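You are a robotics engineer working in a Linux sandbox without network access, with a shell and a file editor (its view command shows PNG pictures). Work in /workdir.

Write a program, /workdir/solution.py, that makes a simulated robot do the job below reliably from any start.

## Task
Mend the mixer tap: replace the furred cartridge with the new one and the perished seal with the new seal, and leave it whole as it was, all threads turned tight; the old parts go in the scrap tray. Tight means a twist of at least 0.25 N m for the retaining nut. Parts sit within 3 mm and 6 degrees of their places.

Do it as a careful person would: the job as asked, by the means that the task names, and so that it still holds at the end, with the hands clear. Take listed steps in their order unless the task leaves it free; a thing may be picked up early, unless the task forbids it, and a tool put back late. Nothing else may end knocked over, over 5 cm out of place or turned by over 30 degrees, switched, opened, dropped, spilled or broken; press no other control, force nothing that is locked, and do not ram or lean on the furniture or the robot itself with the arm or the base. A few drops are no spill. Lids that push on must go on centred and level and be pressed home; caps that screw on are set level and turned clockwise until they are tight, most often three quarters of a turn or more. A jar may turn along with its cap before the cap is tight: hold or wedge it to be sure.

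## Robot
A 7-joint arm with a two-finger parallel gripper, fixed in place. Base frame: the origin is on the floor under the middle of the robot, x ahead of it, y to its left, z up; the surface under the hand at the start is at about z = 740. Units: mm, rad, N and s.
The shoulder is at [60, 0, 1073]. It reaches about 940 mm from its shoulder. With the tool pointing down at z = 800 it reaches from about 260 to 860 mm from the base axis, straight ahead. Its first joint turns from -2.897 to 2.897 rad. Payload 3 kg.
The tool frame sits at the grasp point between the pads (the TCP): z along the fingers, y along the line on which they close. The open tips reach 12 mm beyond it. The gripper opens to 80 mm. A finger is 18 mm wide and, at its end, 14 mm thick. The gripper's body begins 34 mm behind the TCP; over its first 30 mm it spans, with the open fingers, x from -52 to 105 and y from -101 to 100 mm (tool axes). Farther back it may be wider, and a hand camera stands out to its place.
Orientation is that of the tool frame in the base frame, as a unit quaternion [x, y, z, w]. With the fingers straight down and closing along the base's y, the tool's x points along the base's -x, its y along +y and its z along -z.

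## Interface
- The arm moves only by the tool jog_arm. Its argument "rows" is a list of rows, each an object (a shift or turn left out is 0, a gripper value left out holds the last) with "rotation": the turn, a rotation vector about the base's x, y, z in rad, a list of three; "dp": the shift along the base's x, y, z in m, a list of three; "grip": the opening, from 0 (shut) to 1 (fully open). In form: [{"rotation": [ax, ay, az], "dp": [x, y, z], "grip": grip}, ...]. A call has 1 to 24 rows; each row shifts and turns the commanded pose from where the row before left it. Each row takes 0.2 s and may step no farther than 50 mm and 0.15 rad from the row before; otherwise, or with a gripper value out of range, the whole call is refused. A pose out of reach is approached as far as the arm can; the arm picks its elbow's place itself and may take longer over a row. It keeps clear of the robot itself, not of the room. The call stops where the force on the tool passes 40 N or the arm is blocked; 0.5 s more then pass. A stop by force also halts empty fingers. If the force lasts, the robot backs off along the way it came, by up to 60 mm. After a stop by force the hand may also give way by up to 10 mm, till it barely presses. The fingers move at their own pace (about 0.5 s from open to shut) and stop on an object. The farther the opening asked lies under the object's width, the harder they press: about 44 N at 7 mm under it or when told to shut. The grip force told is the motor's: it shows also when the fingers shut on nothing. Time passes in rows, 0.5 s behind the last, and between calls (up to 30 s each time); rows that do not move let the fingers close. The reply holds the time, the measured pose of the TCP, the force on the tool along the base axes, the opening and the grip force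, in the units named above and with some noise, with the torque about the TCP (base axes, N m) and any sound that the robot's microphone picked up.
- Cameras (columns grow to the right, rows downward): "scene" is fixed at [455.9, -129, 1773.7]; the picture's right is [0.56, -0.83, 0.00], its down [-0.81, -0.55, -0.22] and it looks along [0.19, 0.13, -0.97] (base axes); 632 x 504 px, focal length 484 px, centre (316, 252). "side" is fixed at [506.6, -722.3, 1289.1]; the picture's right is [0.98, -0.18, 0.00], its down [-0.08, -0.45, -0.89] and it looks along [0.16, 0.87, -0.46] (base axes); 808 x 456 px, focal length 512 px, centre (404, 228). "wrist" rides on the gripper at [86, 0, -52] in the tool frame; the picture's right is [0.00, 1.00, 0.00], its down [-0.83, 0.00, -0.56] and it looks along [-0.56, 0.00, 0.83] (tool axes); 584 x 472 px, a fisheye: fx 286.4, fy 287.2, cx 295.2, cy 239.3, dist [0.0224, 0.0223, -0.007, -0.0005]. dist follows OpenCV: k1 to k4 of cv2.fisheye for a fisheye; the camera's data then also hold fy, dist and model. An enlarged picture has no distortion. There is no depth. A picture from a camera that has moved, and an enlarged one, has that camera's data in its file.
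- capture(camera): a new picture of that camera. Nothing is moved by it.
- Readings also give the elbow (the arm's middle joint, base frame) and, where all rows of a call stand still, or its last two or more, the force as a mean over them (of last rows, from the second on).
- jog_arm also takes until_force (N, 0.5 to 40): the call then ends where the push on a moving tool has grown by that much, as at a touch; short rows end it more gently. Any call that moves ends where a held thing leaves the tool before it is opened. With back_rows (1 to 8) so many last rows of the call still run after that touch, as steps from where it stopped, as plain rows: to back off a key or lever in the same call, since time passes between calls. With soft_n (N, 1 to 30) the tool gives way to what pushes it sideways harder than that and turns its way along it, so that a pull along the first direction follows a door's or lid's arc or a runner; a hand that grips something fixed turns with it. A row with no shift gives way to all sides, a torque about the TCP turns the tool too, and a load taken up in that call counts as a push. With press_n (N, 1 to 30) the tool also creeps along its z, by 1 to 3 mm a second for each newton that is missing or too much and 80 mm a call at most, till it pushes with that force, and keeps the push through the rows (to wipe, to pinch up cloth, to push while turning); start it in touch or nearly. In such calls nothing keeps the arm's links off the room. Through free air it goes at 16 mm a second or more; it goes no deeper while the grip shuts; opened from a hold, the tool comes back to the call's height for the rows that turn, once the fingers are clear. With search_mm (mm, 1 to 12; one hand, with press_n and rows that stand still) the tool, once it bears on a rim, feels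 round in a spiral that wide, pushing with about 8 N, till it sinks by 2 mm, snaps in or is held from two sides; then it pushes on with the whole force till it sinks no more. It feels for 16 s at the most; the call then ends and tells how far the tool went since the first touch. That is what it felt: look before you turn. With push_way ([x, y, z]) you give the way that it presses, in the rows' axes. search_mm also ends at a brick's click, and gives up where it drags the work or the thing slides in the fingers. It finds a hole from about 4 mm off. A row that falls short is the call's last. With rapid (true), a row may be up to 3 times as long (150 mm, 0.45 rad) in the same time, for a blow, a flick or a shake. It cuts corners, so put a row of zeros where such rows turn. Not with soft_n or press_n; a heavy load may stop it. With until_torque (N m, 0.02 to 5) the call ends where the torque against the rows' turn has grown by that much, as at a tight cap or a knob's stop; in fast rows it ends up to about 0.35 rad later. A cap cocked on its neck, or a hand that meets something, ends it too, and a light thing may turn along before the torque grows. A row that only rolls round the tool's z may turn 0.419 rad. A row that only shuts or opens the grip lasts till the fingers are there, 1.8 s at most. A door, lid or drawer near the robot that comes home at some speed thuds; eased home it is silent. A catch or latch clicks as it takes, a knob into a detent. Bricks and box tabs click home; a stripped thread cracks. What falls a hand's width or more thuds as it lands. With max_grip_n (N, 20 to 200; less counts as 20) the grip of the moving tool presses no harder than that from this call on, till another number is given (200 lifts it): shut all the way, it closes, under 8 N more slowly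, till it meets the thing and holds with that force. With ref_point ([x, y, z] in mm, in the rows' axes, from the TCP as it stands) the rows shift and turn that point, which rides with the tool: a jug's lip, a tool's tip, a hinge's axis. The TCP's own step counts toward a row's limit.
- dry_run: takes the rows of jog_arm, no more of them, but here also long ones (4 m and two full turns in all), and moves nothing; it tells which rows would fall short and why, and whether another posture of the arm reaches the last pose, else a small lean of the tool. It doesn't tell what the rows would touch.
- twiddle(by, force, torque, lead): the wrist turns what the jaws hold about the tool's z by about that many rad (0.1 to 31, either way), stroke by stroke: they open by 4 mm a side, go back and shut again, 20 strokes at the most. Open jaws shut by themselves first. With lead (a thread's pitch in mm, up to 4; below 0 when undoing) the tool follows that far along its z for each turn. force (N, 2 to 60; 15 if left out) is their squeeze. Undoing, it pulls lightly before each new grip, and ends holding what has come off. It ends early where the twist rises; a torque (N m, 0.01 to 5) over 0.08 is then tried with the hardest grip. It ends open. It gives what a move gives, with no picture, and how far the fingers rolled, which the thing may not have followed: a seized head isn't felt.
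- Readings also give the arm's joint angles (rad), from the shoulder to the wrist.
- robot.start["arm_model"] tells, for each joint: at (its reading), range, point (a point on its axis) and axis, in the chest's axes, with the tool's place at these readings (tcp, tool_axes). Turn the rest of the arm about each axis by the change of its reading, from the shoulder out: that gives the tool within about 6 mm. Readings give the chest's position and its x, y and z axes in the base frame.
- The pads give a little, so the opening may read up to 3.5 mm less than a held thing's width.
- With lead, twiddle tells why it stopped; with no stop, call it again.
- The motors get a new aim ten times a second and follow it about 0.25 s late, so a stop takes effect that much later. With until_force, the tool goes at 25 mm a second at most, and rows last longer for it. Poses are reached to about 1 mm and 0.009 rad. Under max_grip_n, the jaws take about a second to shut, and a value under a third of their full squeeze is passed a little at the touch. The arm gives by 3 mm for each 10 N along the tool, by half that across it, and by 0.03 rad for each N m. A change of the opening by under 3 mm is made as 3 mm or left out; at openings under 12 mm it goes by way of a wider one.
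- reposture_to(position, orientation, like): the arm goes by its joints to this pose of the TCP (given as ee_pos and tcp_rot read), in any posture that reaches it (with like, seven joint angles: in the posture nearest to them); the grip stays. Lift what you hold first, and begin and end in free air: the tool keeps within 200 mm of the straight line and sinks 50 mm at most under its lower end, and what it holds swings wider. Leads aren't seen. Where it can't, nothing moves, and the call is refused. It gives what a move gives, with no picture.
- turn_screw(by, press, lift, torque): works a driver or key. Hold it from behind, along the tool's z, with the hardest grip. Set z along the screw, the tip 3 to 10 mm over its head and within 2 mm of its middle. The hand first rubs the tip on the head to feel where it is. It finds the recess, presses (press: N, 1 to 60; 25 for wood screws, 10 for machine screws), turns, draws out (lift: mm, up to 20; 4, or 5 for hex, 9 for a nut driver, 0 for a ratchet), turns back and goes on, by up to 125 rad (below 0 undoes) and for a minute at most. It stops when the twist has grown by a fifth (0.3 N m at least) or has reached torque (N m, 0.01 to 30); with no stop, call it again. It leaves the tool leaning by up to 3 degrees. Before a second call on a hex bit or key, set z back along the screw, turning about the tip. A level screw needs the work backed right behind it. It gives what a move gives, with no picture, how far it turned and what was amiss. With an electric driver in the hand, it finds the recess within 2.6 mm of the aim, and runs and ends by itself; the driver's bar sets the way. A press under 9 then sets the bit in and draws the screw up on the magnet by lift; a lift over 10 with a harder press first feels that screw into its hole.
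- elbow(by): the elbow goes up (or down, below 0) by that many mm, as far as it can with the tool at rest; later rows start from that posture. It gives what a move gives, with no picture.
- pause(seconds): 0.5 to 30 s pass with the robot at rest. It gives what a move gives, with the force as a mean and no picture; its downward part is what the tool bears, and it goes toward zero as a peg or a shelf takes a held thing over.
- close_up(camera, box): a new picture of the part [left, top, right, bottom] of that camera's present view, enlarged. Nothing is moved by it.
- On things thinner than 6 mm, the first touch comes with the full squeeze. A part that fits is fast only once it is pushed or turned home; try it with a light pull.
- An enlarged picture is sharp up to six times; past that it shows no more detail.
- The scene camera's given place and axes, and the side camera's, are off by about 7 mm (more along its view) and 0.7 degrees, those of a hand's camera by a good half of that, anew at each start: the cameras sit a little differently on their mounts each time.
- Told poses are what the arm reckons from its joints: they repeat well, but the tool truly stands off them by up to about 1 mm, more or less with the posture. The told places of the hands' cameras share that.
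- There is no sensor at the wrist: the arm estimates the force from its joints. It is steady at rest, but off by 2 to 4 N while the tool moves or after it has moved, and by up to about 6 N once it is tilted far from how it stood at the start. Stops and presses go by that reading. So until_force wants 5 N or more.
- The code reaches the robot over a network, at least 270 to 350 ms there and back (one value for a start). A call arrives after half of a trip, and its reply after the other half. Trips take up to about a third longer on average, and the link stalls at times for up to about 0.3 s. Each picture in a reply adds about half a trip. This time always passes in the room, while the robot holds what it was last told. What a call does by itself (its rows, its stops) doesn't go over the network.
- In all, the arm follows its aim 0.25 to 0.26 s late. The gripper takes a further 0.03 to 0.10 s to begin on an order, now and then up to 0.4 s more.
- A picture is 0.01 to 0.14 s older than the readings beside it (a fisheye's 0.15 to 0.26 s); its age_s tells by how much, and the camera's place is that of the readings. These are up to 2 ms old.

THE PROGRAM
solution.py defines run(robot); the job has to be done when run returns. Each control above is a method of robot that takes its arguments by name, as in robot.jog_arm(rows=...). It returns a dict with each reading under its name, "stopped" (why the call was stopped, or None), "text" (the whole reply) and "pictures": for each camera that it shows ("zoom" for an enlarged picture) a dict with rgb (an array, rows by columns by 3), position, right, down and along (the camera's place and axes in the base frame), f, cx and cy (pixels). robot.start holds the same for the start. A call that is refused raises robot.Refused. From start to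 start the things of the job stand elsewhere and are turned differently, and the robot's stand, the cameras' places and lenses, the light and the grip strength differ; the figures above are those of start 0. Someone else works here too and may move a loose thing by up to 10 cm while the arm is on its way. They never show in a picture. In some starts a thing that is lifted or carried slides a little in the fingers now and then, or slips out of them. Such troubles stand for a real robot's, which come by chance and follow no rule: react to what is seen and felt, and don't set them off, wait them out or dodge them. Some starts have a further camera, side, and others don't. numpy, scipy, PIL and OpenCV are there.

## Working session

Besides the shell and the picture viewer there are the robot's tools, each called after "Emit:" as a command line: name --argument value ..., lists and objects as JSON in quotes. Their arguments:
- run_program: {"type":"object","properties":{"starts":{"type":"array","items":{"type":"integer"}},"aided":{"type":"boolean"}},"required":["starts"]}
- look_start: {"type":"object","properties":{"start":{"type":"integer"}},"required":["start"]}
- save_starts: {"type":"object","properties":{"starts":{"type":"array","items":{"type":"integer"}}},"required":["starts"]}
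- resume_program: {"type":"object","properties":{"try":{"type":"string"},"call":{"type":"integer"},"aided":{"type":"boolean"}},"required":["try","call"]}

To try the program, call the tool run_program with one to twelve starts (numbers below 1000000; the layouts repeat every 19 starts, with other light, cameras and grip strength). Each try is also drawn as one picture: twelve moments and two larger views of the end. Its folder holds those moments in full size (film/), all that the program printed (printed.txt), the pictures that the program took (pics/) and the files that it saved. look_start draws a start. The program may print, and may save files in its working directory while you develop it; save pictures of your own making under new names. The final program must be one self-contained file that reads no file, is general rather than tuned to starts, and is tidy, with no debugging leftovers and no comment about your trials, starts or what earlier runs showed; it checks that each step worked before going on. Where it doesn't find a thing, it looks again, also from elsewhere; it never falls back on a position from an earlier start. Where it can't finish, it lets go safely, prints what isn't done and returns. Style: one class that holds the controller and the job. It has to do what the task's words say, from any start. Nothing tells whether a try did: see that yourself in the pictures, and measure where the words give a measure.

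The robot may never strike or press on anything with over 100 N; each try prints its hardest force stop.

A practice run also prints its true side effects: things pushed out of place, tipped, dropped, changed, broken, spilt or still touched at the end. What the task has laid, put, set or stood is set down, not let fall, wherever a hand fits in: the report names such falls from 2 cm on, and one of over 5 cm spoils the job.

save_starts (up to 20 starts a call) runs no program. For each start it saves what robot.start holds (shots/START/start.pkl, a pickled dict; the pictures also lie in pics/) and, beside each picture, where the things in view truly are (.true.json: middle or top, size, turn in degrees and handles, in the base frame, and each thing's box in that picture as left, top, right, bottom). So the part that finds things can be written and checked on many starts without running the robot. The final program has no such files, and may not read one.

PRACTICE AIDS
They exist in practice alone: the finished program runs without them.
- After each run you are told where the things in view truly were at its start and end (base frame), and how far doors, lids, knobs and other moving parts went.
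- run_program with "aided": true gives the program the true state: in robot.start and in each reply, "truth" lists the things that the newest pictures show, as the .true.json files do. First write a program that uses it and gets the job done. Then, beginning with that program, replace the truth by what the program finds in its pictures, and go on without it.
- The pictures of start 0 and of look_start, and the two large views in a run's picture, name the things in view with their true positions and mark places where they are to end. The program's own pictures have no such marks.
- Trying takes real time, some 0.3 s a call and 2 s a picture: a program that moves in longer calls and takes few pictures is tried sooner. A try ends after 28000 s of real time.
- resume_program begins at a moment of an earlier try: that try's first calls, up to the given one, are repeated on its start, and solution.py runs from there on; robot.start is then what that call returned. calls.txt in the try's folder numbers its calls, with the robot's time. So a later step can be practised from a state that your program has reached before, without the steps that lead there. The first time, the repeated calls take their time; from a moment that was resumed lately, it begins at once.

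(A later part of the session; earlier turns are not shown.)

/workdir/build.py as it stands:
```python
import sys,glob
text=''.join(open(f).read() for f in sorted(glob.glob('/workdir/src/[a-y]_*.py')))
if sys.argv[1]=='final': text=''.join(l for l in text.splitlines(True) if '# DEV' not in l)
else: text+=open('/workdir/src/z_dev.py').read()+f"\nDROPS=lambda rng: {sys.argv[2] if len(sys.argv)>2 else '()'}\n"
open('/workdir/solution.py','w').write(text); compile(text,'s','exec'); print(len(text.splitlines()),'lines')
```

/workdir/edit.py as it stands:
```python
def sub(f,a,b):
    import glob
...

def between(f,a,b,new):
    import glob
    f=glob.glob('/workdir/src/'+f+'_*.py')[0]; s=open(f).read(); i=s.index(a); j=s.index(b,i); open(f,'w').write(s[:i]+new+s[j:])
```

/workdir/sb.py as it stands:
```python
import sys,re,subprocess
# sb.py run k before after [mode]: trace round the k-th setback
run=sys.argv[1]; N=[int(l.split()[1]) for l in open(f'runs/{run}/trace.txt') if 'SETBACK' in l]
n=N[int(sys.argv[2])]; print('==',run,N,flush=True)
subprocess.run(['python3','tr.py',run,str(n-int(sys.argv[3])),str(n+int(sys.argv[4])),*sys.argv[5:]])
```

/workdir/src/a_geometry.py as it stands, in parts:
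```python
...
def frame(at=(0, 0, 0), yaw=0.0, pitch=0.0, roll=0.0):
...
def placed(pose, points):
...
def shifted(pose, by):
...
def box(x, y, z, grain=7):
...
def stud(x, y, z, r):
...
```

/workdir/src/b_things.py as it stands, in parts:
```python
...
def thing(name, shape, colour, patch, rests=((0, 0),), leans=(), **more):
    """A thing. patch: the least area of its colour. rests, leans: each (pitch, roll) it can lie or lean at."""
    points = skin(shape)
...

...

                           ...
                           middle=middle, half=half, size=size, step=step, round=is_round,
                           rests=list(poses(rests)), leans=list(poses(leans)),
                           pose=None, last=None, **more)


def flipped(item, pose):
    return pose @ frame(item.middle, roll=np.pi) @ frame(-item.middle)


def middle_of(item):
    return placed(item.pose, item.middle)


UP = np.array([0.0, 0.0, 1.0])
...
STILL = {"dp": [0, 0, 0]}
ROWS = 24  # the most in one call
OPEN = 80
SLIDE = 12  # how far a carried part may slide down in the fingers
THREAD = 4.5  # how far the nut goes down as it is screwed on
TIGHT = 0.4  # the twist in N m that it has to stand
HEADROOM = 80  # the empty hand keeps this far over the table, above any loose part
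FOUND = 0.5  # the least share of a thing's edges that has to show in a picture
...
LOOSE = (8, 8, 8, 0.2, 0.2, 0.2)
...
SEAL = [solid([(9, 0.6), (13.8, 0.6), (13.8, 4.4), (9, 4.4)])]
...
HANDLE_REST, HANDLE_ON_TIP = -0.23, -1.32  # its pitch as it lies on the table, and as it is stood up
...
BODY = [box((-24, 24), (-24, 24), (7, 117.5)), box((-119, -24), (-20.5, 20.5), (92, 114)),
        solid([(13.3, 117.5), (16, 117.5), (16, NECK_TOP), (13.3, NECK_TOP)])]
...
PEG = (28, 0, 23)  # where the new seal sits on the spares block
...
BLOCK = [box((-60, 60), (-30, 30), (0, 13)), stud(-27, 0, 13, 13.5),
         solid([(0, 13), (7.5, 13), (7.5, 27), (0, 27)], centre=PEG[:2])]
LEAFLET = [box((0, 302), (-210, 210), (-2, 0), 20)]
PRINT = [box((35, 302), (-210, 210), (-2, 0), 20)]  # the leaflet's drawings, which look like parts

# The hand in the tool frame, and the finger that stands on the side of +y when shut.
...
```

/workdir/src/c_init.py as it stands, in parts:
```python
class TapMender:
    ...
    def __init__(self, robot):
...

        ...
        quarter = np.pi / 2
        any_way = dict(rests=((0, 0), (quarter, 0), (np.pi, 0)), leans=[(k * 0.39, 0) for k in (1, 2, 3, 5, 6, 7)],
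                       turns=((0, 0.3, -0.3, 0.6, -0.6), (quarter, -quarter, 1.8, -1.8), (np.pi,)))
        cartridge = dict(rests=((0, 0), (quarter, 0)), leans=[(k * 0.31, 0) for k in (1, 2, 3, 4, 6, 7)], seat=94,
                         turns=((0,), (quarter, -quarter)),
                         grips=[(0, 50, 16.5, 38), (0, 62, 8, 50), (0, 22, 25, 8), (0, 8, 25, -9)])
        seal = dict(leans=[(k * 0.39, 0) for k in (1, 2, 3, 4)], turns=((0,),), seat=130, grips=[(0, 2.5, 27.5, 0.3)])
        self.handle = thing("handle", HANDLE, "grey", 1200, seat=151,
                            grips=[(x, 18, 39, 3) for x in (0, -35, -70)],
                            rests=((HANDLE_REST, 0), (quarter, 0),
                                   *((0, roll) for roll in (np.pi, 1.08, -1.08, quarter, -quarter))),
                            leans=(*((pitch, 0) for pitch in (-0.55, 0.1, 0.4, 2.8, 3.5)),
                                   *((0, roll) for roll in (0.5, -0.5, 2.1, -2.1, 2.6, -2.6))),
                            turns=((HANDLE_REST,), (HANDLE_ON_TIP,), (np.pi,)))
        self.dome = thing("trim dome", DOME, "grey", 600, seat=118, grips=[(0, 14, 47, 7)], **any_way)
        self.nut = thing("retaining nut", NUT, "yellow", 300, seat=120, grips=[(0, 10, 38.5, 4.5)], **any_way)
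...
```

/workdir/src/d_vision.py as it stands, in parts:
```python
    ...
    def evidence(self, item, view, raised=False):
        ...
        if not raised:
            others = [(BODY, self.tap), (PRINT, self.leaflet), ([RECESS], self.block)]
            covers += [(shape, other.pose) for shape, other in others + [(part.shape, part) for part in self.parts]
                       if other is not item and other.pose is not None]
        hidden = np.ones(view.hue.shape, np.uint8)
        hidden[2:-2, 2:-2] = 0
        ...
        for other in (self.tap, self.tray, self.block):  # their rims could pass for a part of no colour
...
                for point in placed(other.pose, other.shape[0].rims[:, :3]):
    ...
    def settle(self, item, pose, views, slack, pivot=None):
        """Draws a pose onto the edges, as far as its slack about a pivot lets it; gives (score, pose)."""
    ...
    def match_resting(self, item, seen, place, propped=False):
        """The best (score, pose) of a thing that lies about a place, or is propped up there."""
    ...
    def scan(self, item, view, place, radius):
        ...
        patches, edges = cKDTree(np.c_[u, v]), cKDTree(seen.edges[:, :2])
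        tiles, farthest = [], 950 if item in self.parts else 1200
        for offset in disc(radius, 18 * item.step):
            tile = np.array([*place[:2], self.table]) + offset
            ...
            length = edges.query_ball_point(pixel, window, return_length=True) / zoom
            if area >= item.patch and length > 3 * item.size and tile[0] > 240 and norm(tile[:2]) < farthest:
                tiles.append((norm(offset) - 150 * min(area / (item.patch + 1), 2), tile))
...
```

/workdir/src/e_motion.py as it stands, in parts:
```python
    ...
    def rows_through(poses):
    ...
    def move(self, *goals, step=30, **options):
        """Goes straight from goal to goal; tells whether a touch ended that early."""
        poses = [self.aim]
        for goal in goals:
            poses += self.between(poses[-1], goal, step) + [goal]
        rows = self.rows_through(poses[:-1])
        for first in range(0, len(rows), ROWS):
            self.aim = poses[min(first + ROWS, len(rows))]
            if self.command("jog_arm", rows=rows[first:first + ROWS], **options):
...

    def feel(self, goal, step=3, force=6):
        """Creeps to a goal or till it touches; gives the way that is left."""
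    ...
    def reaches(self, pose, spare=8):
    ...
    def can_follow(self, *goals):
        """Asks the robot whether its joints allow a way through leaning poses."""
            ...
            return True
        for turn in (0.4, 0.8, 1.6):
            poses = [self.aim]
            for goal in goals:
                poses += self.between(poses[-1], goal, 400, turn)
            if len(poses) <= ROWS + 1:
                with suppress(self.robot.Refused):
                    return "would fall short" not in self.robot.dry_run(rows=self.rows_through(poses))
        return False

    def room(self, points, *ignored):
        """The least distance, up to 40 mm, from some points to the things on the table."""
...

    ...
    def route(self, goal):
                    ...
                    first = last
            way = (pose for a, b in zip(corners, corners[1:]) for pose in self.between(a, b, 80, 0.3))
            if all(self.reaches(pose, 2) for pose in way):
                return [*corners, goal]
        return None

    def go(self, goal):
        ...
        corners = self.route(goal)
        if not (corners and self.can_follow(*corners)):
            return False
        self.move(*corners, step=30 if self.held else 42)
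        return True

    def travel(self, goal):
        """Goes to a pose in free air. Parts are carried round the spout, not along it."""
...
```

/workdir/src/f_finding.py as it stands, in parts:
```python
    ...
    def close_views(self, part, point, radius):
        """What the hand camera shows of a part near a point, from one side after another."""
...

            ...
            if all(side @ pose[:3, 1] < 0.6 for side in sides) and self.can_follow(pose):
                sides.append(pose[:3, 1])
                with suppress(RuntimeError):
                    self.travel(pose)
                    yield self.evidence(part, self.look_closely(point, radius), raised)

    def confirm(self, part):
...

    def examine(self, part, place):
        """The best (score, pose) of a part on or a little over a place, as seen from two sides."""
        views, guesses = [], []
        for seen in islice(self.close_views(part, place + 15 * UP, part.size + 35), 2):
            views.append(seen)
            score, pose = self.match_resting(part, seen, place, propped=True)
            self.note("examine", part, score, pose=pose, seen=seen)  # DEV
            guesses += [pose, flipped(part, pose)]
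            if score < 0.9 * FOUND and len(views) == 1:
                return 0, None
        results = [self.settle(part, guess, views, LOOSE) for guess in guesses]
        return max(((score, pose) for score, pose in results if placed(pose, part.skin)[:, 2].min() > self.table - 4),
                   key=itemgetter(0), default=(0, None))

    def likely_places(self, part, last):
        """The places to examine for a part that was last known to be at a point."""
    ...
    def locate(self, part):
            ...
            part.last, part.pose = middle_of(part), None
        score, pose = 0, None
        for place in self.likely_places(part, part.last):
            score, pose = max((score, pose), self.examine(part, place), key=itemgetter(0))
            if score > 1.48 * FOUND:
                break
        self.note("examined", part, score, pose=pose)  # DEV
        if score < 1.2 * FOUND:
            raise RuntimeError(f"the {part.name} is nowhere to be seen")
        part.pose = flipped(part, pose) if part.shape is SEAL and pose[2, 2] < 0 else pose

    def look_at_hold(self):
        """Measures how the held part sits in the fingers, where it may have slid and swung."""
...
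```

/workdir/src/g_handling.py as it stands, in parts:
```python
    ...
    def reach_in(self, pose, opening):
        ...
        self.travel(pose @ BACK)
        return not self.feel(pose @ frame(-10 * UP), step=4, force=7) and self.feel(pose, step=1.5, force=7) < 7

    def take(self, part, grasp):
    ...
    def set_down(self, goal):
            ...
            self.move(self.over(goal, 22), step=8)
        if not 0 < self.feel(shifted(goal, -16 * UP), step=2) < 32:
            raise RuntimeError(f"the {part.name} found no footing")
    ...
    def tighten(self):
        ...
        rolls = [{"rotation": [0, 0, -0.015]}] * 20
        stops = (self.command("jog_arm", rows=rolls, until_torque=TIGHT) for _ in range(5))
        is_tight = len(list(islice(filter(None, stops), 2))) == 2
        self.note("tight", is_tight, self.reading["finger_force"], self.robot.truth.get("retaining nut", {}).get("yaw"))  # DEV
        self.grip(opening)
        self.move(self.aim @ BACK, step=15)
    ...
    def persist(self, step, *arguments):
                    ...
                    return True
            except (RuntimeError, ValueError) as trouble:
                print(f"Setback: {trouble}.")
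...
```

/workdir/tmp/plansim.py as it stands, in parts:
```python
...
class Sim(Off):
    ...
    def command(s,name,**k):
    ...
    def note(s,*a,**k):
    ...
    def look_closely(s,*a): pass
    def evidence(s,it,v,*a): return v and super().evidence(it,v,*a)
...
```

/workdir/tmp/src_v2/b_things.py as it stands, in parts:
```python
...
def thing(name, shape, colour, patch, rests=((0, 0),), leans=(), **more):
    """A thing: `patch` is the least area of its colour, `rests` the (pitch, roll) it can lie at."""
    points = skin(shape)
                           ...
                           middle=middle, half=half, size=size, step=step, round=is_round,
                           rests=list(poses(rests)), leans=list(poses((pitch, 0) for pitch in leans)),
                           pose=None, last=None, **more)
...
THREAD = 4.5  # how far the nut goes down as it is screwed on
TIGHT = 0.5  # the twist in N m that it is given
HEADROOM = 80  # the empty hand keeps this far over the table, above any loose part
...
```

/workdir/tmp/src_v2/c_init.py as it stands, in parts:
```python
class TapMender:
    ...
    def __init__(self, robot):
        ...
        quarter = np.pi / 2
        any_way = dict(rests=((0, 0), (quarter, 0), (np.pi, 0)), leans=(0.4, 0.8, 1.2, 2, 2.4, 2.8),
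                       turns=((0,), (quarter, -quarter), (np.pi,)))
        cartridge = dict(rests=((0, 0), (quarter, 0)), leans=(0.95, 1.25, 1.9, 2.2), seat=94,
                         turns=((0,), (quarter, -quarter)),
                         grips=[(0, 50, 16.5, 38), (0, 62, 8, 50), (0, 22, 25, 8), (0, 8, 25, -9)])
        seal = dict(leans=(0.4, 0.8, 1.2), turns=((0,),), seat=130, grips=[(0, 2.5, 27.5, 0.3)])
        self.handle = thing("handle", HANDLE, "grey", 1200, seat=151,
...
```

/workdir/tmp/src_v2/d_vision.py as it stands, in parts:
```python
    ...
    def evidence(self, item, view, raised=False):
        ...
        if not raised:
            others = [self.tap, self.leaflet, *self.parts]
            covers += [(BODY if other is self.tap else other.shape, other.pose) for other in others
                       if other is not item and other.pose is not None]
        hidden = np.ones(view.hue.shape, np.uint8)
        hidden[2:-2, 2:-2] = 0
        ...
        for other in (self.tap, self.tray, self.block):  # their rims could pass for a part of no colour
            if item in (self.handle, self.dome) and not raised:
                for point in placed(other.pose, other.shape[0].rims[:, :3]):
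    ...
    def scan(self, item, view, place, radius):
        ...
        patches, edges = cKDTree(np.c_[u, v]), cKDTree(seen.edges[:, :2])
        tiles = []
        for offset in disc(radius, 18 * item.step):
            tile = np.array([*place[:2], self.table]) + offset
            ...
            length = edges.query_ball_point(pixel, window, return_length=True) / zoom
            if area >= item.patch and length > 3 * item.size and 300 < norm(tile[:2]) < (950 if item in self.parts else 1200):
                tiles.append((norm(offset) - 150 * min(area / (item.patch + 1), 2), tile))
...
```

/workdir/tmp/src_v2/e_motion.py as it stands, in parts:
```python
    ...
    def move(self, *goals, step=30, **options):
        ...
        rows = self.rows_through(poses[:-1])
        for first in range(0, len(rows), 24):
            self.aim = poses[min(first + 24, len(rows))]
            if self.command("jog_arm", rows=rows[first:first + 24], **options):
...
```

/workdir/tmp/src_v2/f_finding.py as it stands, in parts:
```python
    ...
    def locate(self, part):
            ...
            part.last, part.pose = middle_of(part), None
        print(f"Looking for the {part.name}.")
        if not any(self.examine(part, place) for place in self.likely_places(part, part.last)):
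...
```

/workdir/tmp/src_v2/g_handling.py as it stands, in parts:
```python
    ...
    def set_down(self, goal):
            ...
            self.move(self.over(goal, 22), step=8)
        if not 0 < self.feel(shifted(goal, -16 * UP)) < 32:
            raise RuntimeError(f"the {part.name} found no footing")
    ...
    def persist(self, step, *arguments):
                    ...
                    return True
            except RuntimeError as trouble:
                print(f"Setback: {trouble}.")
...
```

```bash
cd /workdir && python3 - <<'E'
from edit import *
sub('b','leans=list(poses((pitch, 0) for pitch in leans))','leans=list(poses(leans))')
sub('b','''    """A thing: `patch` is the least area of its colour, `rests` the (pitch, roll) it can lie at."""''','''    """A thing. patch: the least area of its colour. rests, leans: each (pitch, roll) it can lie or lean at."""''')
sub('c','leans=(0.4, 0.8, 1.2, 2, 2.4, 2.8),','leans=[(k * 0.39, 0) for k in (1, 2, 3, 5, 6, 7)],')
sub('c','leans=(0.95, 1.25, 1.9, 2.2), seat=94,','leans=[(k * 0.31, 0) for k in (1, 2, 3, 4, 6, 7)], seat=94,')
sub('c','leans=(0.4, 0.8, 1.2),','leans=[(k * 0.39, 0) for k in (1, 2, 3, 4)],')
between('c','                            rests=((HANDLE_REST','        self.dome =','''                            rests=((HANDLE_REST, 0), (quarter, 0),
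                                   *((0, roll) for roll in (np.pi, 1.08, -1.08, quarter, -quarter))),
                            leans=(*((pitch, 0) for pitch in (-0.55, 0.1, 0.4, 2.8, 3.5)),
                                   *((0, roll) for roll in (0.5, -0.5, 2.1, -2.1, 2.6, -2.6))),
                            turns=((HANDLE_REST,), (HANDLE_ON_TIP,), (np.pi,)))
''')
sub('d','''            others = [self.tap, self.leaflet, *self.parts]
            covers += [(BODY if other is self.tap else other.shape, other.pose) for other in others
                       if other is not item and other.pose is not None]
''','''            others = [(BODY, self.tap), (PRINT, self.leaflet), ([RECESS], self.block)]
            covers += [(shape, other.pose) for shape, other in others + [(part.shape, part) for part in self.parts]
                       if other is not item and other.pose is not None]
''')
sub('d','if item in (self.handle, self.dome) and not raised:','if item in (self.handle, self.dome) and other.pose is not None and not raised:')
sub('b','''BLOCK = [box((-60, 60), (-30, 30), (0, 13)), stud(-27, 0, 13, 13.5),''','''RECESS = stud(-27, 0, 13, 16.5)  # covers the hole in the block, which looks like a seal
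BLOCK = [box((-60, 60), (-30, 30), (0, 13)), stud(-27, 0, 13, 13.5),''')
sub('b','''(-2, 0), 20)]
''','''(-2, 0), 20)]
PRINT = [box((35, 302), (-210, 210), (-2, 0), 20)]  # the leaflet's drawings, which look like parts
''')
sub('d',' and 300 < norm(tile[:2]) < (950 if item in self.parts else 1200):',' and tile[0] > 240 and norm(tile[:2]) < farthest:')
sub('d','        tiles = []\n','        tiles, farthest = [], 950 if item in self.parts else 1200\n')
sub('f','''                sides.append(pose[:3, 1])
                self.travel(pose)
                yield self.evidence(part, self.look_closely(point, radius), raised)
''','''                sides.append(pose[:3, 1])
                with suppress(RuntimeError):
                    self.travel(pose)
                    yield self.evidence(part, self.look_closely(point, radius), raised)
''')
between('f','    def examine','    def likely_places','''    def examine(self, part, place):
        """The best (score, pose) of a part on or a little over a place, as seen from two sides."""
        views, guesses = [], []
        for seen in islice(self.close_views(part, place + 15 * UP, part.size + 35), 2):
            views.append(seen)
            score, pose = self.match_resting(part, seen, place, propped=True)
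            self.note("examine", part, score, pose=pose, seen=seen)  # DEV
            guesses += [pose, flipped(part, pose)]
            if score < 0.9 * FOUND and len(views) == 1:
                return 0, None
        results = [self.settle(part, guess, views, LOOSE) for guess in guesses]
        return max(((score, pose) for score, pose in results if placed(pose, part.skin)[:, 2].min() > self.table - 4),
                   key=itemgetter(0), default=(0, None))

''')
between('f','        print(f"Looking for','    def look_at_hold','''        score, pose = 0, None
        for place in self.likely_places(part, part.last):
            score, pose = max((score, pose), self.examine(part, place), key=itemgetter(0))
            if score > 1.48 * FOUND:
                break
        self.note("examined", part, score, pose=pose)  # DEV
        if score < 1.2 * FOUND:
            raise RuntimeError(f"the {part.name} is nowhere to be seen")
        part.pose = flipped(part, pose) if part.shape is SEAL and pose[2, 2] < 0 else pose

''')
sub('b','def middle_of','''def flipped(item, pose):
    return pose @ frame(item.middle, roll=np.pi) @ frame(-item.middle)


def middle_of''')
sub('e','''        if corners:
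            self.move(*corners, step=30 if self.held else 42)
        return bool(corners)
''','''        if not (corners and self.can_follow(*corners)):
            return False
        self.move(*corners, step=30 if self.held else 42)
        return True
''')
sub('e','''            if all(self.reaches(corner, 2) for corner in corners[1:]):
''','''            way = (pose for a, b in zip(corners, corners[1:]) for pose in self.between(a, b, 80, 0.3))
            if all(self.reaches(pose, 2) for pose in way):
''')
between('e','        poses = [self.aim]\n        for goal in goals:\n            poses += self.between(poses[-1], goal, 400','    def room','''        for turn in (0.4, 0.8, 1.6):
            poses = [self.aim]
            for goal in goals:
                poses += self.between(poses[-1], goal, 400, turn)
            if len(poses) <= ROWS + 1:
                with suppress(self.robot.Refused):
                    return "would fall short" not in self.robot.dry_run(rows=self.rows_through(poses))
        return False

''')
sub('e','range(0, len(rows), 24)','range(0, len(rows), ROWS)'); sub('e','first + 24','first + ROWS'); sub('b','OPEN = 80','ROWS = 24  # the most in one call\nOPEN = 80')
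sub('g','''        return self.feel(pose, step=5, force=7) < 7
''','''        return not self.feel(pose @ frame(-10 * UP), step=4, force=7) and self.feel(pose, step=1.5, force=7) < 7
''')
sub('g','self.feel(shifted(goal, -16 * UP))','self.feel(shifted(goal, -16 * UP), step=2)')
sub('g','''        self.command("twiddle", by=2.5, force=30, torque=TIGHT)
''','')
sub('g','''        is_tight = any(self.command("jog_arm", rows=rolls, until_torque=0.8 * TIGHT) for _ in range(3))
        self.note("tight", is_tight, self.reading["stopped"])  # DEV
''','''        stops = (self.command("jog_arm", rows=rolls, until_torque=TIGHT) for _ in range(5))
        is_tight = len(list(islice(filter(None, stops), 2))) == 2
        self.note("tight", is_tight, self.reading["finger_force"], self.robot.truth.get("retaining nut", {}).get("yaw"))  # DEV
''')
sub('b','TIGHT = 0.5  # the twist in N m that it is given','TIGHT = 0.4  # the twist in N m that it has to stand')
sub('g','except RuntimeError as trouble:','except (RuntimeError, ValueError) as trouble:')
E
python3 build.py dev "set(rng.choice(np.arange(1,15),4,replace=False))"; export OMP_NUM_THREADS=1; python3 tmp/plansim.py 0 | cut -c1-420; (python3 tmp/t3.py > tmp/t3.txt 2>&1 &)
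```

```text
1522 lines
0 52 hand y0 l-9 w39>585,200 y0 l4 | dome w47>498,40 | nut w38>518,-100 | seal w28>762,292 y58 l-0 | cart w16>763,328 y-2 l0 | cart y60 l-0 w16>FIT | seal w28>FIT | nut w38>FIT | dome w47>FIT | hand y0 l-1 w39>FIT y0 l-14
```

Emit:
run_program --starts '[19,20,21,22,23,27]' --aided true

```text
start 19: the program ran to its end; ended at 8438 s after 1031 calls; force stops 0; side effects: none; picture: runs/035_start19/film.png
truly, at the start (base frame, mm): new cartridge middle [637.0, -55.0, 776.0], turned 141.0 degrees; new seal middle [639.0, -239.0, 765.0], turned -99.0 degrees; trim dome middle [738.0, 40.0, 873.0], turned -90.0 degrees; mixer handle middle [709.0, 40.0, 902.0], turned -90.0 degrees; scrap top [763.0, 311.0, 744.0], turned -92.0 degrees
truly, at the end (base frame, mm): new cartridge middle [637.0, -55.0, 776.0], turned 141.0 degrees; new seal middle [639.0, -239.0, 765.0], turned -99.0 degrees; trim dome middle [738.0, 40.0, 873.0], turned -90.0 degrees; mixer handle middle [844.0, 63.0, 788.0], turned -82.0 degrees; furred cartridge middle [738.0, 40.0, 870.0], turned -90.0 degrees; scrap top [763.0, 311.0, 744.0], turned -92.0 degrees
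Setback: the handle slipped out of the fingers.
Setback: the handle is nowhere to be seen.
Setback: the hand can't get at the handle.
Setback: the hand can't get at the handle.
Setback: the hand can't get at the handle.
Setback: the hand can't get at the handle.
Setback: the hand can't get at the handle.
Setback: the hand can't get at the handle.
Not done: take off the handle, take off the trim dome, take off the retaining nut, scrap the perished seal, scrap the furred cartridge, fit the new cartridge, fit the new seal, fit the retaining nut, tighten the retaining nut, fit the trim dome, fit the handle, check the scrap tray.

start 20: the program ran to its end; ended at 803 s after 250 calls; force stops 0; side effects: none; picture: runs/035_start20/film.png
truly, at the start (base frame, mm): new cartridge middle [627.0, -241.0, 776.0], turned -157.0 degrees; new seal middle [597.0, -152.0, 765.0], turned -127.0 degrees; trim dome middle [688.0, 40.0, 873.0], turned -90.0 degrees; mixer handle middle [659.0, 40.0, 902.0], turned -90.0 degrees; scrap top [699.0, 355.0, 744.0], turned -68.0 degrees
truly, at the end (base frame, mm): new cartridge middle [627.0, -241.0, 776.0], turned -157.0 degrees; new seal middle [597.0, -152.0, 765.0], turned -127.0 degrees; retaining nut middle [688.0, 40.0, 870.0], turned -90.0 degrees; trim dome middle [637.0, -66.0, 763.0], turned -108.0 degrees; mixer handle middle [529.0, 219.0, 747.0], turned 90.0 degrees; furred cartridge middle [688.0, 40.0, 870.0], turned -90.0 degrees; scrap top [720.0, 369.0, 744.0], turned -60.0 degrees; spares block middle [613.0, -129.0, 753.0], turned -127.0 degrees
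Setback: the handle slipped out of the fingers.
Setback: the handle slipped out of the fingers.
Setback: the trim dome slipped out of the fingers.
Setback: the hand can't get at the trim dome.
Setback: the hand can't get at the trim dome.
Setback: the hand can't get at the trim dome.
Setback: the hand can't get at the trim dome.
Setback: the hand can't get at the trim dome.
Setback: the hand can't get at the trim dome.
Setback: the hand can't get at the trim dome.
Not done: take off the trim dome, take off the retaining nut, scrap the perished seal, scrap the furred cartridge, fit the new cartridge, fit the new seal, fit the retaining nut, tighten the retaining nut, fit the trim dome, fit the handle, check the scrap tray.

start 21: the program ran to its end; ended at 1187 s after 468 calls; force stops 0; side effects: none; picture: runs/035_start21/film.png
truly, at the start (base frame, mm): new cartridge middle [772.0, -61.0, 776.0], turned 175.0 degrees; new seal middle [669.0, -153.0, 765.0], turned -82.0 degrees; trim dome middle [788.0, 90.0, 873.0], turned -90.0 degrees; mixer handle middle [759.0, 90.0, 902.0], turned -90.0 degrees; scrap top [778.0, 352.0, 744.0], turned -85.0 degrees
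truly, at the end (base frame, mm): new cartridge middle [788.0, 90.0, 870.0], turned 6.0 degrees; new seal middle [788.0, 91.0, 872.0], turned -81.0 degrees; trim dome middle [788.0, 90.0, 873.0], turned -73.0 degrees; mixer handle middle [759.0, 90.0, 902.0], turned -90.0 degrees; furred cartridge middle [781.0, 318.0, 780.0], turned -74.0 degrees; perished seal middle [782.0, 351.0, 746.0], turned -85.0 degrees; scrap top [778.0, 352.0, 744.0], turned -85.0 degrees
Setback: the retaining nut slipped out of the fingers.
Setback: the new cartridge slipped out of the fingers.
Setback: the retaining nut slipped out of the fingers.
Setback: the retaining nut slipped out of the fingers.
Setback: the trim dome slipped out of the fingers.
The tap is mended.

start 22: the program ran to its end; ended at 1545 s after 543 calls; force stops 0; side effects: none; picture: runs/035_start22/film.png
truly, at the start (base frame, mm): new cartridge middle [742.0, -118.0, 776.0], turned -127.0 degrees; new seal middle [617.0, -127.0, 765.0], turned -58.0 degrees; trim dome middle [738.0, 40.0, 873.0], turned -90.0 degrees; mixer handle middle [709.0, 40.0, 902.0], turned -90.0 degrees; scrap top [630.0, 220.0, 744.0], turned -94.0 degrees
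truly, at the end (base frame, mm): new cartridge middle [738.0, 39.0, 870.0], turned 105.0 degrees; new seal middle [737.0, 39.0, 872.0], turned -57.0 degrees; trim dome middle [738.0, 40.0, 873.0], turned 163.0 degrees; mixer handle middle [709.0, 40.0, 902.0], turned -89.0 degrees; furred cartridge middle [628.0, 201.0, 780.0], turned -93.0 degrees; perished seal middle [633.0, 233.0, 746.0], turned -36.0 degrees; scrap top [630.0, 220.0, 744.0], turned -94.0 degrees; scrap tray middle [630.0, 220.0, 754.0], turned -94.0 degrees; spares block middle [602.0, -103.0, 753.0], turned -58.0 degrees
Setback: the handle slipped out of the fingers.
Setback: the retaining nut slipped out of the fingers.
Setback: the new cartridge slipped out of the fingers.
Setback: the fingers missed the retaining nut.
Setback: the trim dome slipped out of the fingers.
Setback: the trim dome slipped out of the fingers.
Setback: the hand can't get at the trim dome.
Setback: the hand can't get at the trim dome.
The tap is mended.

start 23: the program ran to its end; ended at 1339 s after 491 calls; force stops 0; side effects: none; picture: runs/035_start23/film.png
truly, at the start (base frame, mm): new cartridge middle [719.0, -292.0, 776.0], turned 151.0 degrees; new seal middle [649.0, -326.0, 765.0], turned -82.0 degrees; trim dome middle [688.0, -10.0, 873.0], turned -90.0 degrees; mixer handle middle [659.0, -10.0, 902.0], turned -90.0 degrees; scrap top [631.0, 232.0, 744.0], turned -78.0 degrees
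truly, at the end (base frame, mm): new cartridge middle [688.0, -11.0, 870.0], turned 33.0 degrees; new seal middle [523.0, 162.0, 754.0], turned 135.0 degrees; retaining nut middle [468.0, -32.0, 750.0], turned 90.0 degrees; trim dome middle [491.0, 91.0, 755.0], turned -31.0 degrees; mixer handle middle [505.0, -150.0, 747.0], turned -91.0 degrees; furred cartridge middle [635.0, 216.0, 780.0], turned -78.0 degrees; perished seal middle [626.0, 255.0, 746.0], turned -138.0 degrees; scrap top [632.0, 233.0, 744.0], turned -78.0 degrees; scrap tray middle [632.0, 233.0, 754.0], turned -78.0 degrees
Setback: the handle slipped out of the fingers.
Setback: the trim dome slipped out of the fingers.
Setback: there is no clear way for the hand.
Setback: the new cartridge slipped out of the fingers.
Setback: the new seal slipped out of the fingers.
Setback: the new seal slipped out of the fingers.
Setback: the hand can't get at the new seal.
Setback: the hand can't get at the new seal.
Setback: the hand can't get at the new seal.
Setback: the hand can't get at the new seal.
Setback: the hand can't get at the new seal.
Setback: the hand can't get at the new seal.
Not done: fit the new seal, fit the retaining nut, tighten the retaining nut, fit the trim dome, fit the handle, check the scrap tray.

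start 27: the program ran to its end; ended at 1236 s after 275 calls; force stops 0; side effects: none; picture: runs/035_start27/film.png
truly, at the start (base frame, mm): new cartridge middle [503.0, -7.0, 776.0], turned -5.0 degrees; new seal middle [633.0, -157.0, 765.0], turned -99.0 degrees; trim dome middle [688.0, 40.0, 873.0], turned -90.0 degrees; mixer handle middle [659.0, 40.0, 902.0], turned -90.0 degrees; scrap top [600.0, 290.0, 744.0], turned -106.0 degrees; spares block middle [638.0, -129.0, 753.0], turned -99.0 degrees
truly, at the end (base frame, mm): new cartridge middle [503.0, -7.0, 776.0], turned -5.0 degrees; new seal middle [633.0, -157.0, 765.0], turned -99.0 degrees; retaining nut middle [688.0, 40.0, 874.0], turned -44.0 degrees; trim dome middle [489.0, -142.0, 755.0], turned -90.0 degrees; mixer handle middle [446.0, 138.0, 747.0], turned -91.0 degrees; furred cartridge middle [688.0, 40.0, 870.0], turned -90.0 degrees; perished seal middle [688.0, 40.0, 872.0], turned -90.0 degrees; scrap top [600.0, 290.0, 744.0], turned -106.0 degrees; tap leaflet middle [891.0, -53.0, 873.0], turned -106.0 degrees; spares block middle [638.0, -129.0, 753.0], turned -99.0 degrees; scrap tray middle [600.0, 290.0, 754.0], turned -106.0 degrees
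Setback: there is no clear way for the hand.
Setback: the retaining nut is nowhere to be seen.
Setback: the retaining nut is nowhere to be seen.
Setback: the retaining nut is nowhere to be seen.
Setback: the retaining nut is nowhere to be seen.
Setback: the retaining nut is nowhere to be seen.
Setback: the retaining nut is nowhere to be seen.
Setback: the retaining nut is nowhere to be seen.
Not done: take off the retaining nut, scrap the perished seal, scrap the furred cartridge, fit the new cartridge, fit the new seal, fit the retaining nut, tighten the retaining nut, fit the trim dome, fit the handle, check the scrap tray.
```

```bash
cd /workdir; python3 sb.py 035_start27 0 14 26 a | cut -c1-150; python3 sb.py 035_start23 2 8 3 a | cut -c1-150; awk -F'|' '{print $2}' tmp/t3.txt | awk '{printf "%s ",$1}'
```

```text
== 035_start27 [98, 130, 154, 178, 202, 227, 251, 275]
## 84 45 confirm trim dome [ 488.8 -142.9 755.2] tilt 0 ERR [-0.2 -0.9 0.2] 0 0.94
85 {14} 189.1 [688.7, 38.1, 934.7] [0.9, 0.8, -0.5] 58.3
## 87 45 confirm retaining nut [688.5 38.3 870.2] tilt 0 ERR [ 0.5 -1.7 0.2] 0 0.74
## 87 52 take retaining nut [688.5 38.3 870.2] tilt 0 [688.3 38.2 876.6] [0. 0.] 58.5
88 {3} 198.5 [688.6, 38.3, 935.0] [0.5, -0.3, 0.6] 58.3
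89 {5} 200.3 [688.9, 38.5, 926.2] [-0.2, -0.3, 1.6] 58.3
90 {11, until_force: 7} 203.3 [688.7, 39.3, 886.6] [0.6, 1.3, 2.3] 58.3
91 {7, until_force: 7} 205.5 [688.7, 38.5, 877.7] [-1.4, 0.7, 1.1] 58.3
92 {3} 207.1 [688.8, 39.5, 876.8] [-3.3, 1.7, 0.9] 38.4
93 twiddle {by: -16, force: 40, lead: -1.5} 273.8 [687.6, 39.6, 882.0] [1.3, -0.3, 0.6] 58.3
## 93 0 TW -16 273.8 [687.6, 39.6, 882.0] [1.3, -0.3, 0.6] 58.3 {fingers rolled: -16.005} [688.0, 40.0, 874.0] 106.0 0
94 twiddle {by: -5, force: 40, lead: -1.5} 291.1 [687.8, 40.0, 887.9] [-0.1, 0.1, -0.6] 38.4 it has come off its thread and is still held
## 94 0 TW -5 291.1 [687.8, 40.0, 887.9] [-0.1, 0.1, -0.6] 38.4 {fingers rolled: -3.665} it has come off its thread and is still held [688.0, 40.0, 87
95 {3} 292.5 [687.8, 40.0, 887.9] [-0.1, 0.0, -0.5] 38.4
96 {5, until_force: 8} 294.3 [688.0, 40.1, 894.2] [-0.1, 1.4, -0.8] 38.4
97 {5} 296.1 [687.7, 40.2, 906.4] [-1.0, 0.3, -1.6] 38.4
98 {3} 297.5 [688.2, 39.4, 933.8] [-0.7, 1.1, -2.3] 38.4
## 98 52 set down retaining nut [688.4 39.6 927.2] tilt 0 [428. 277.8 755.7] [-0. 0.]
## 98 53 SETBACK there is no clear way for the hand
99 {4} 301.3 [688.2, 39.5, 939.7] [-0.4, -0.1, -0.2] 38.4
100 {3} 302.7 [687.8, 39.8, 966.8] [0.1, 0.5, -1.8] 38.4
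## 102 54 hold retaining nut [688.7 39.7 958.6] tilt 1 ERR [ 0.7 -0.3 0.6] 0 0.86 [0.1 0.5 1.4]
## 102 54 set down retaining nut [688.7 39.7 958.6] tilt 1 [408.4 316.8 757.4] [-0. -1.]
103 {24, until_force: 6} 311.1 [688.5, 39.8, 895.2] [-0.5, 1.2, -0.9] 38.4
104 {24, until_force: 6} 313.1 [688.3, 40.0, 883.2] [-0.8, 0.1, 1.3] 38.4 stopped in row 6: TOUCH
105 {3} 314.7 [688.3, 40.0, 883.3] [-0.8, 0.3, 1.2] 50.2
106 {4} 316.5 [688.4, 40.1, 933.7] [-2.1, 1.2, -0.1] 50.2
== 035_start23 [54, 115, 156, 253, 408, 452, 475, 478, 481, 484, 487, 490]
148 {11, until_force: 7} 485.6 [687.3, -9.9, 887.3] [0.8, 0.2, 2.5] 58.1
149 {7, until_force: 7} 487.8 [687.5, -10.0, 877.6] [0.5, 0.6, 2.2] 58.1
150 {3} 489.4 [687.5, -10.5, 877.7] [-1.8, -2.0, 3.1] 38.4
151 twiddle {by: -16, force: 40, lead: -1.5} 558.3 [687.1, -10.5, 881.8] [1.1, 0.6, 0.1] 58.1
## 151 0 TW -16 558.3 [687.1, -10.5, 881.8] [1.1, 0.6, 0.1] 58.1 {fingers rolled: -16.005} [688.0, -10.0, 874.0] 107.0 0
152 twiddle {by: -5, force: 40, lead: -1.5} 576.4 [688.7, -9.9, 887.3] [-0.4, -0.4, -0.6] 38.4 it has come off its thread and is still held
## 152 0 TW -5 576.4 [688.7, -9.9, 887.3] [-0.4, -0.4, -0.6] 38.4 {fingers rolled: -3.491} it has come off its thread and is still held [688.0, -10.0,
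153 {3} 577.9 [688.7, -9.9, 887.2] [-0.3, -0.5, -0.5] 38.4
154 {5, until_force: 8} 579.7 [688.9, -9.7, 893.1] [0.4, -0.5, -0.7] 38.4
155 {5} 581.5 [688.7, -10.0, 905.2] [-0.2, 0.1, -1.0] 38.4
156 {3} 583.0 [689.2, -9.7, 933.0] [0.3, -0.1, -0.8] 38.4
## 156 248 set down retaining nut [688.2 -10.4 925.9] tilt 1 [468.3 -30.3 756.3] [-0. -0.]
## 156 249 SETBACK there is no clear way for the hand
157 {4} 586.5 [689.0, -10.1, 938.4] [0.7, 0.2, -1.7] 38.4
158 {3} 588.0 [688.9, -10.0, 966.5] [0.6, 0.8, -0.6] 38.4
0.92 0.94 0.92 0.96 0.9 0.93 0.87 0.93 0.97 0.92 0.93 0.96 0.91 0.97 0.86 0.76 0.84 0.96 0.85 0.93 0.95 0.93 0.97 0.88 0.96 0.92 0.97 0.9 0.86 0.91 0 0 0.91 0.91 0.94 0.98 0.82 
```

```bash
cd /workdir && grep "| 0 " tmp/t3.txt | cut -c1-150; grep END runs/035_*/trace.txt; python3 tr.py 035_start20 48 215 | grep -v "examine \|hold" | cut -c1-125; python3 sb.py 035_start22 5 0 75 | grep -v "examine \|hold\|confirm" | cut -c1-125
```

```text
start13 perished  0 ([180], [0.55], 1) ([], [], 1) ([214, 238], [0.43], 1) | 0 [  12.    -9.  -172.8] 0 3
start13 furred ca 0 ([169], [0.62], 10) ([171], [0.56], 6) ([178], [0.6], 5) | 0 [ 12.   -9.  -93.7] 0 5
runs/035_start19/trace.txt:## 1031 8133 END 8437.5
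runs/035_start20/trace.txt:## 250 380 END 802.5
runs/035_start21/trace.txt:## 468 188 END 1187.1
runs/035_start22/trace.txt:## 543 292 END 1544.5
runs/035_start23/trace.txt:## 491 426 END 1338.5
runs/035_start27/trace.txt:## 275 859 END 1235.1
## 49 47 set down handle [660.6 39.8 942.2] tilt 0 [556.2 219.9 760.2] [ 0. -4.]
## 49 47 INJECT handle [660.6 39.8 942.2] tilt 0 [ -9.7 26.4 208.2]
## 51 47 SETBACK the handle slipped out of the fingers
## 61 136 examined handle [599.1 375.9 751.5] tilt 178 ERR [ 1.1 -0.1 0.5] 180 0.76
## 61 141 take handle [599.1 375.9 751.5] tilt 178 [593.2 378. 751.4] [-21. 0.] 59
## 68 144 set down handle [598.8 376.5 801.1] tilt 178 [403.9 320.4 750.8] [ 0. -1.]
## 68 145 INJECT handle [598.8 376.5 801.1] tilt 178 [-185.4 311.1 35.6]
## 70 145 SETBACK the handle slipped out of the fingers
## 80 190 examined handle [509.4 350.9 749.6] tilt 178 ERR [ 1.4 -0.1 -1.4] 180 0.83
## 82 198 take handle [509.4 350.9 749.6] tilt 178 [538.1 346.4 753. ] [-9. 42.] 59
## 90 198 set down handle [508.5 351.5 780. ] tilt 178 [440.9 265.2 813.5] [-28. -62.]
## 104 199 confirm handle [431.6 273.3 748.4] tilt 12 ERR [ 0.6 -0.7 1.4] 13 0.92
## 104 199 take handle [431.6 273.3 748.4] tilt 12 [408. 286.1 761. ] [-28. 3.] 59
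## 112 200 set down handle [431.5 273.8 781.3] tilt 12 [502.9 219.9 760.2] [-0. 4.]
## 123 201 confirm handle [529.6 219.2 747.9] tilt 12 ERR [0.6 0.2 0.9] 13 0.93
## 127 201 confirm trim dome [688.4 39.3 873.6] tilt 0 ERR [ 0.4 -0.7 0.6] 0 0.81
## 127 207 take trim dome [688.4 39.3 873.6] tilt 0 [688.4 39.3 877.5] [-0. -0.] 67
## 134 207 set down trim dome [688.1 39.3 918.6] tilt 0 [488.2 -59.9 758. ] [ 0. -0.]
## 136 208 SETBACK the trim dome slipped out of the fingers
== 035_start22 [51, 116, 211, 295, 358, 377, 446, 451]
## 377 200 SETBACK the trim dome slipped out of the fingers
## 387 212 examined trim dome [762.8 -64.6 754.7] tilt 179 ERR [ 1.8 0.4 -0.3] 180 0.81
## 389 217 take trim dome [762.8 -64.6 754.7] tilt 179 [762.8 -64.6 765.2] [ 60. -38.] 67
## 397 217 set down trim dome [763.1 -64.1 788.1] tilt 179 [ 470.3 -240.9 764. ] [-0. 52.]
## 410 221 take trim dome [ 459.3 -242. 764.7] tilt 90 [ 457.9 -241.9 764.7] [-1. -3.] 67
## 417 221 set down trim dome [ 459.6 -242.5 797.3] tilt 90 [ 459. -240.8 766.6] [-0. 53.]
## 446 243 examined trim dome [251.9 65.9 761.5] tilt 158 ERR [-225.1 309.9 6.5] 0 0.75
## 446 245 SETBACK the hand cant get at the trim dome
## 451 247 SETBACK the hand cant get at the trim dome
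```

```bash
cd /workdir; ls; wc -l src/*; cat build.py; cat edit.py
```

```text
aided_step.py
base.py
build.py
dev_util.py
edit.py
last.sh
montage.py
pics
runs
sb.py
shots
solution.py
src
start0
stats.py
step.py
tmp
tr.py
  195 src/a_geometry.py
   99 src/b_things.py
   55 src/c_init.py
  191 src/d_vision.py
  230 src/e_motion.py
  215 src/f_finding.py
  464 src/g_handling.py
   71 src/z_dev.py
 1520 total
import sys,glob
text=''.join(open(f).read() for f in sorted(glob.glob('/workdir/src/[a-y]_*.py')))
if sys.argv[1]=='final': text=''.join(l for l in text.splitlines(True) if '# DEV' not in l)
else: text+=open('/workdir/src/z_dev.py').read()+f"\nDROPS=lambda rng: {sys.argv[2] if len(sys.argv)>2 else '()'}\n"
open('/workdir/solution.py','w').write(text); compile(text,'s','exec'); print(len(text.splitlines()),'lines')
def sub(f,a,b):
    import glob
    f=glob.glob('/workdir/src/'+f+'_*.py')[0]; s=open(f).read(); a in s or print("MISSING",f,a[:70]); open(f,'w').write(s.replace(a,b))

def between(f,a,b,new):
    import glob
    f=glob.glob('/workdir/src/'+f+'_*.py')[0]; s=open(f).read(); i=s.index(a); j=s.index(b,i); open(f,'w').write(s[:i]+new+s[j:])
```

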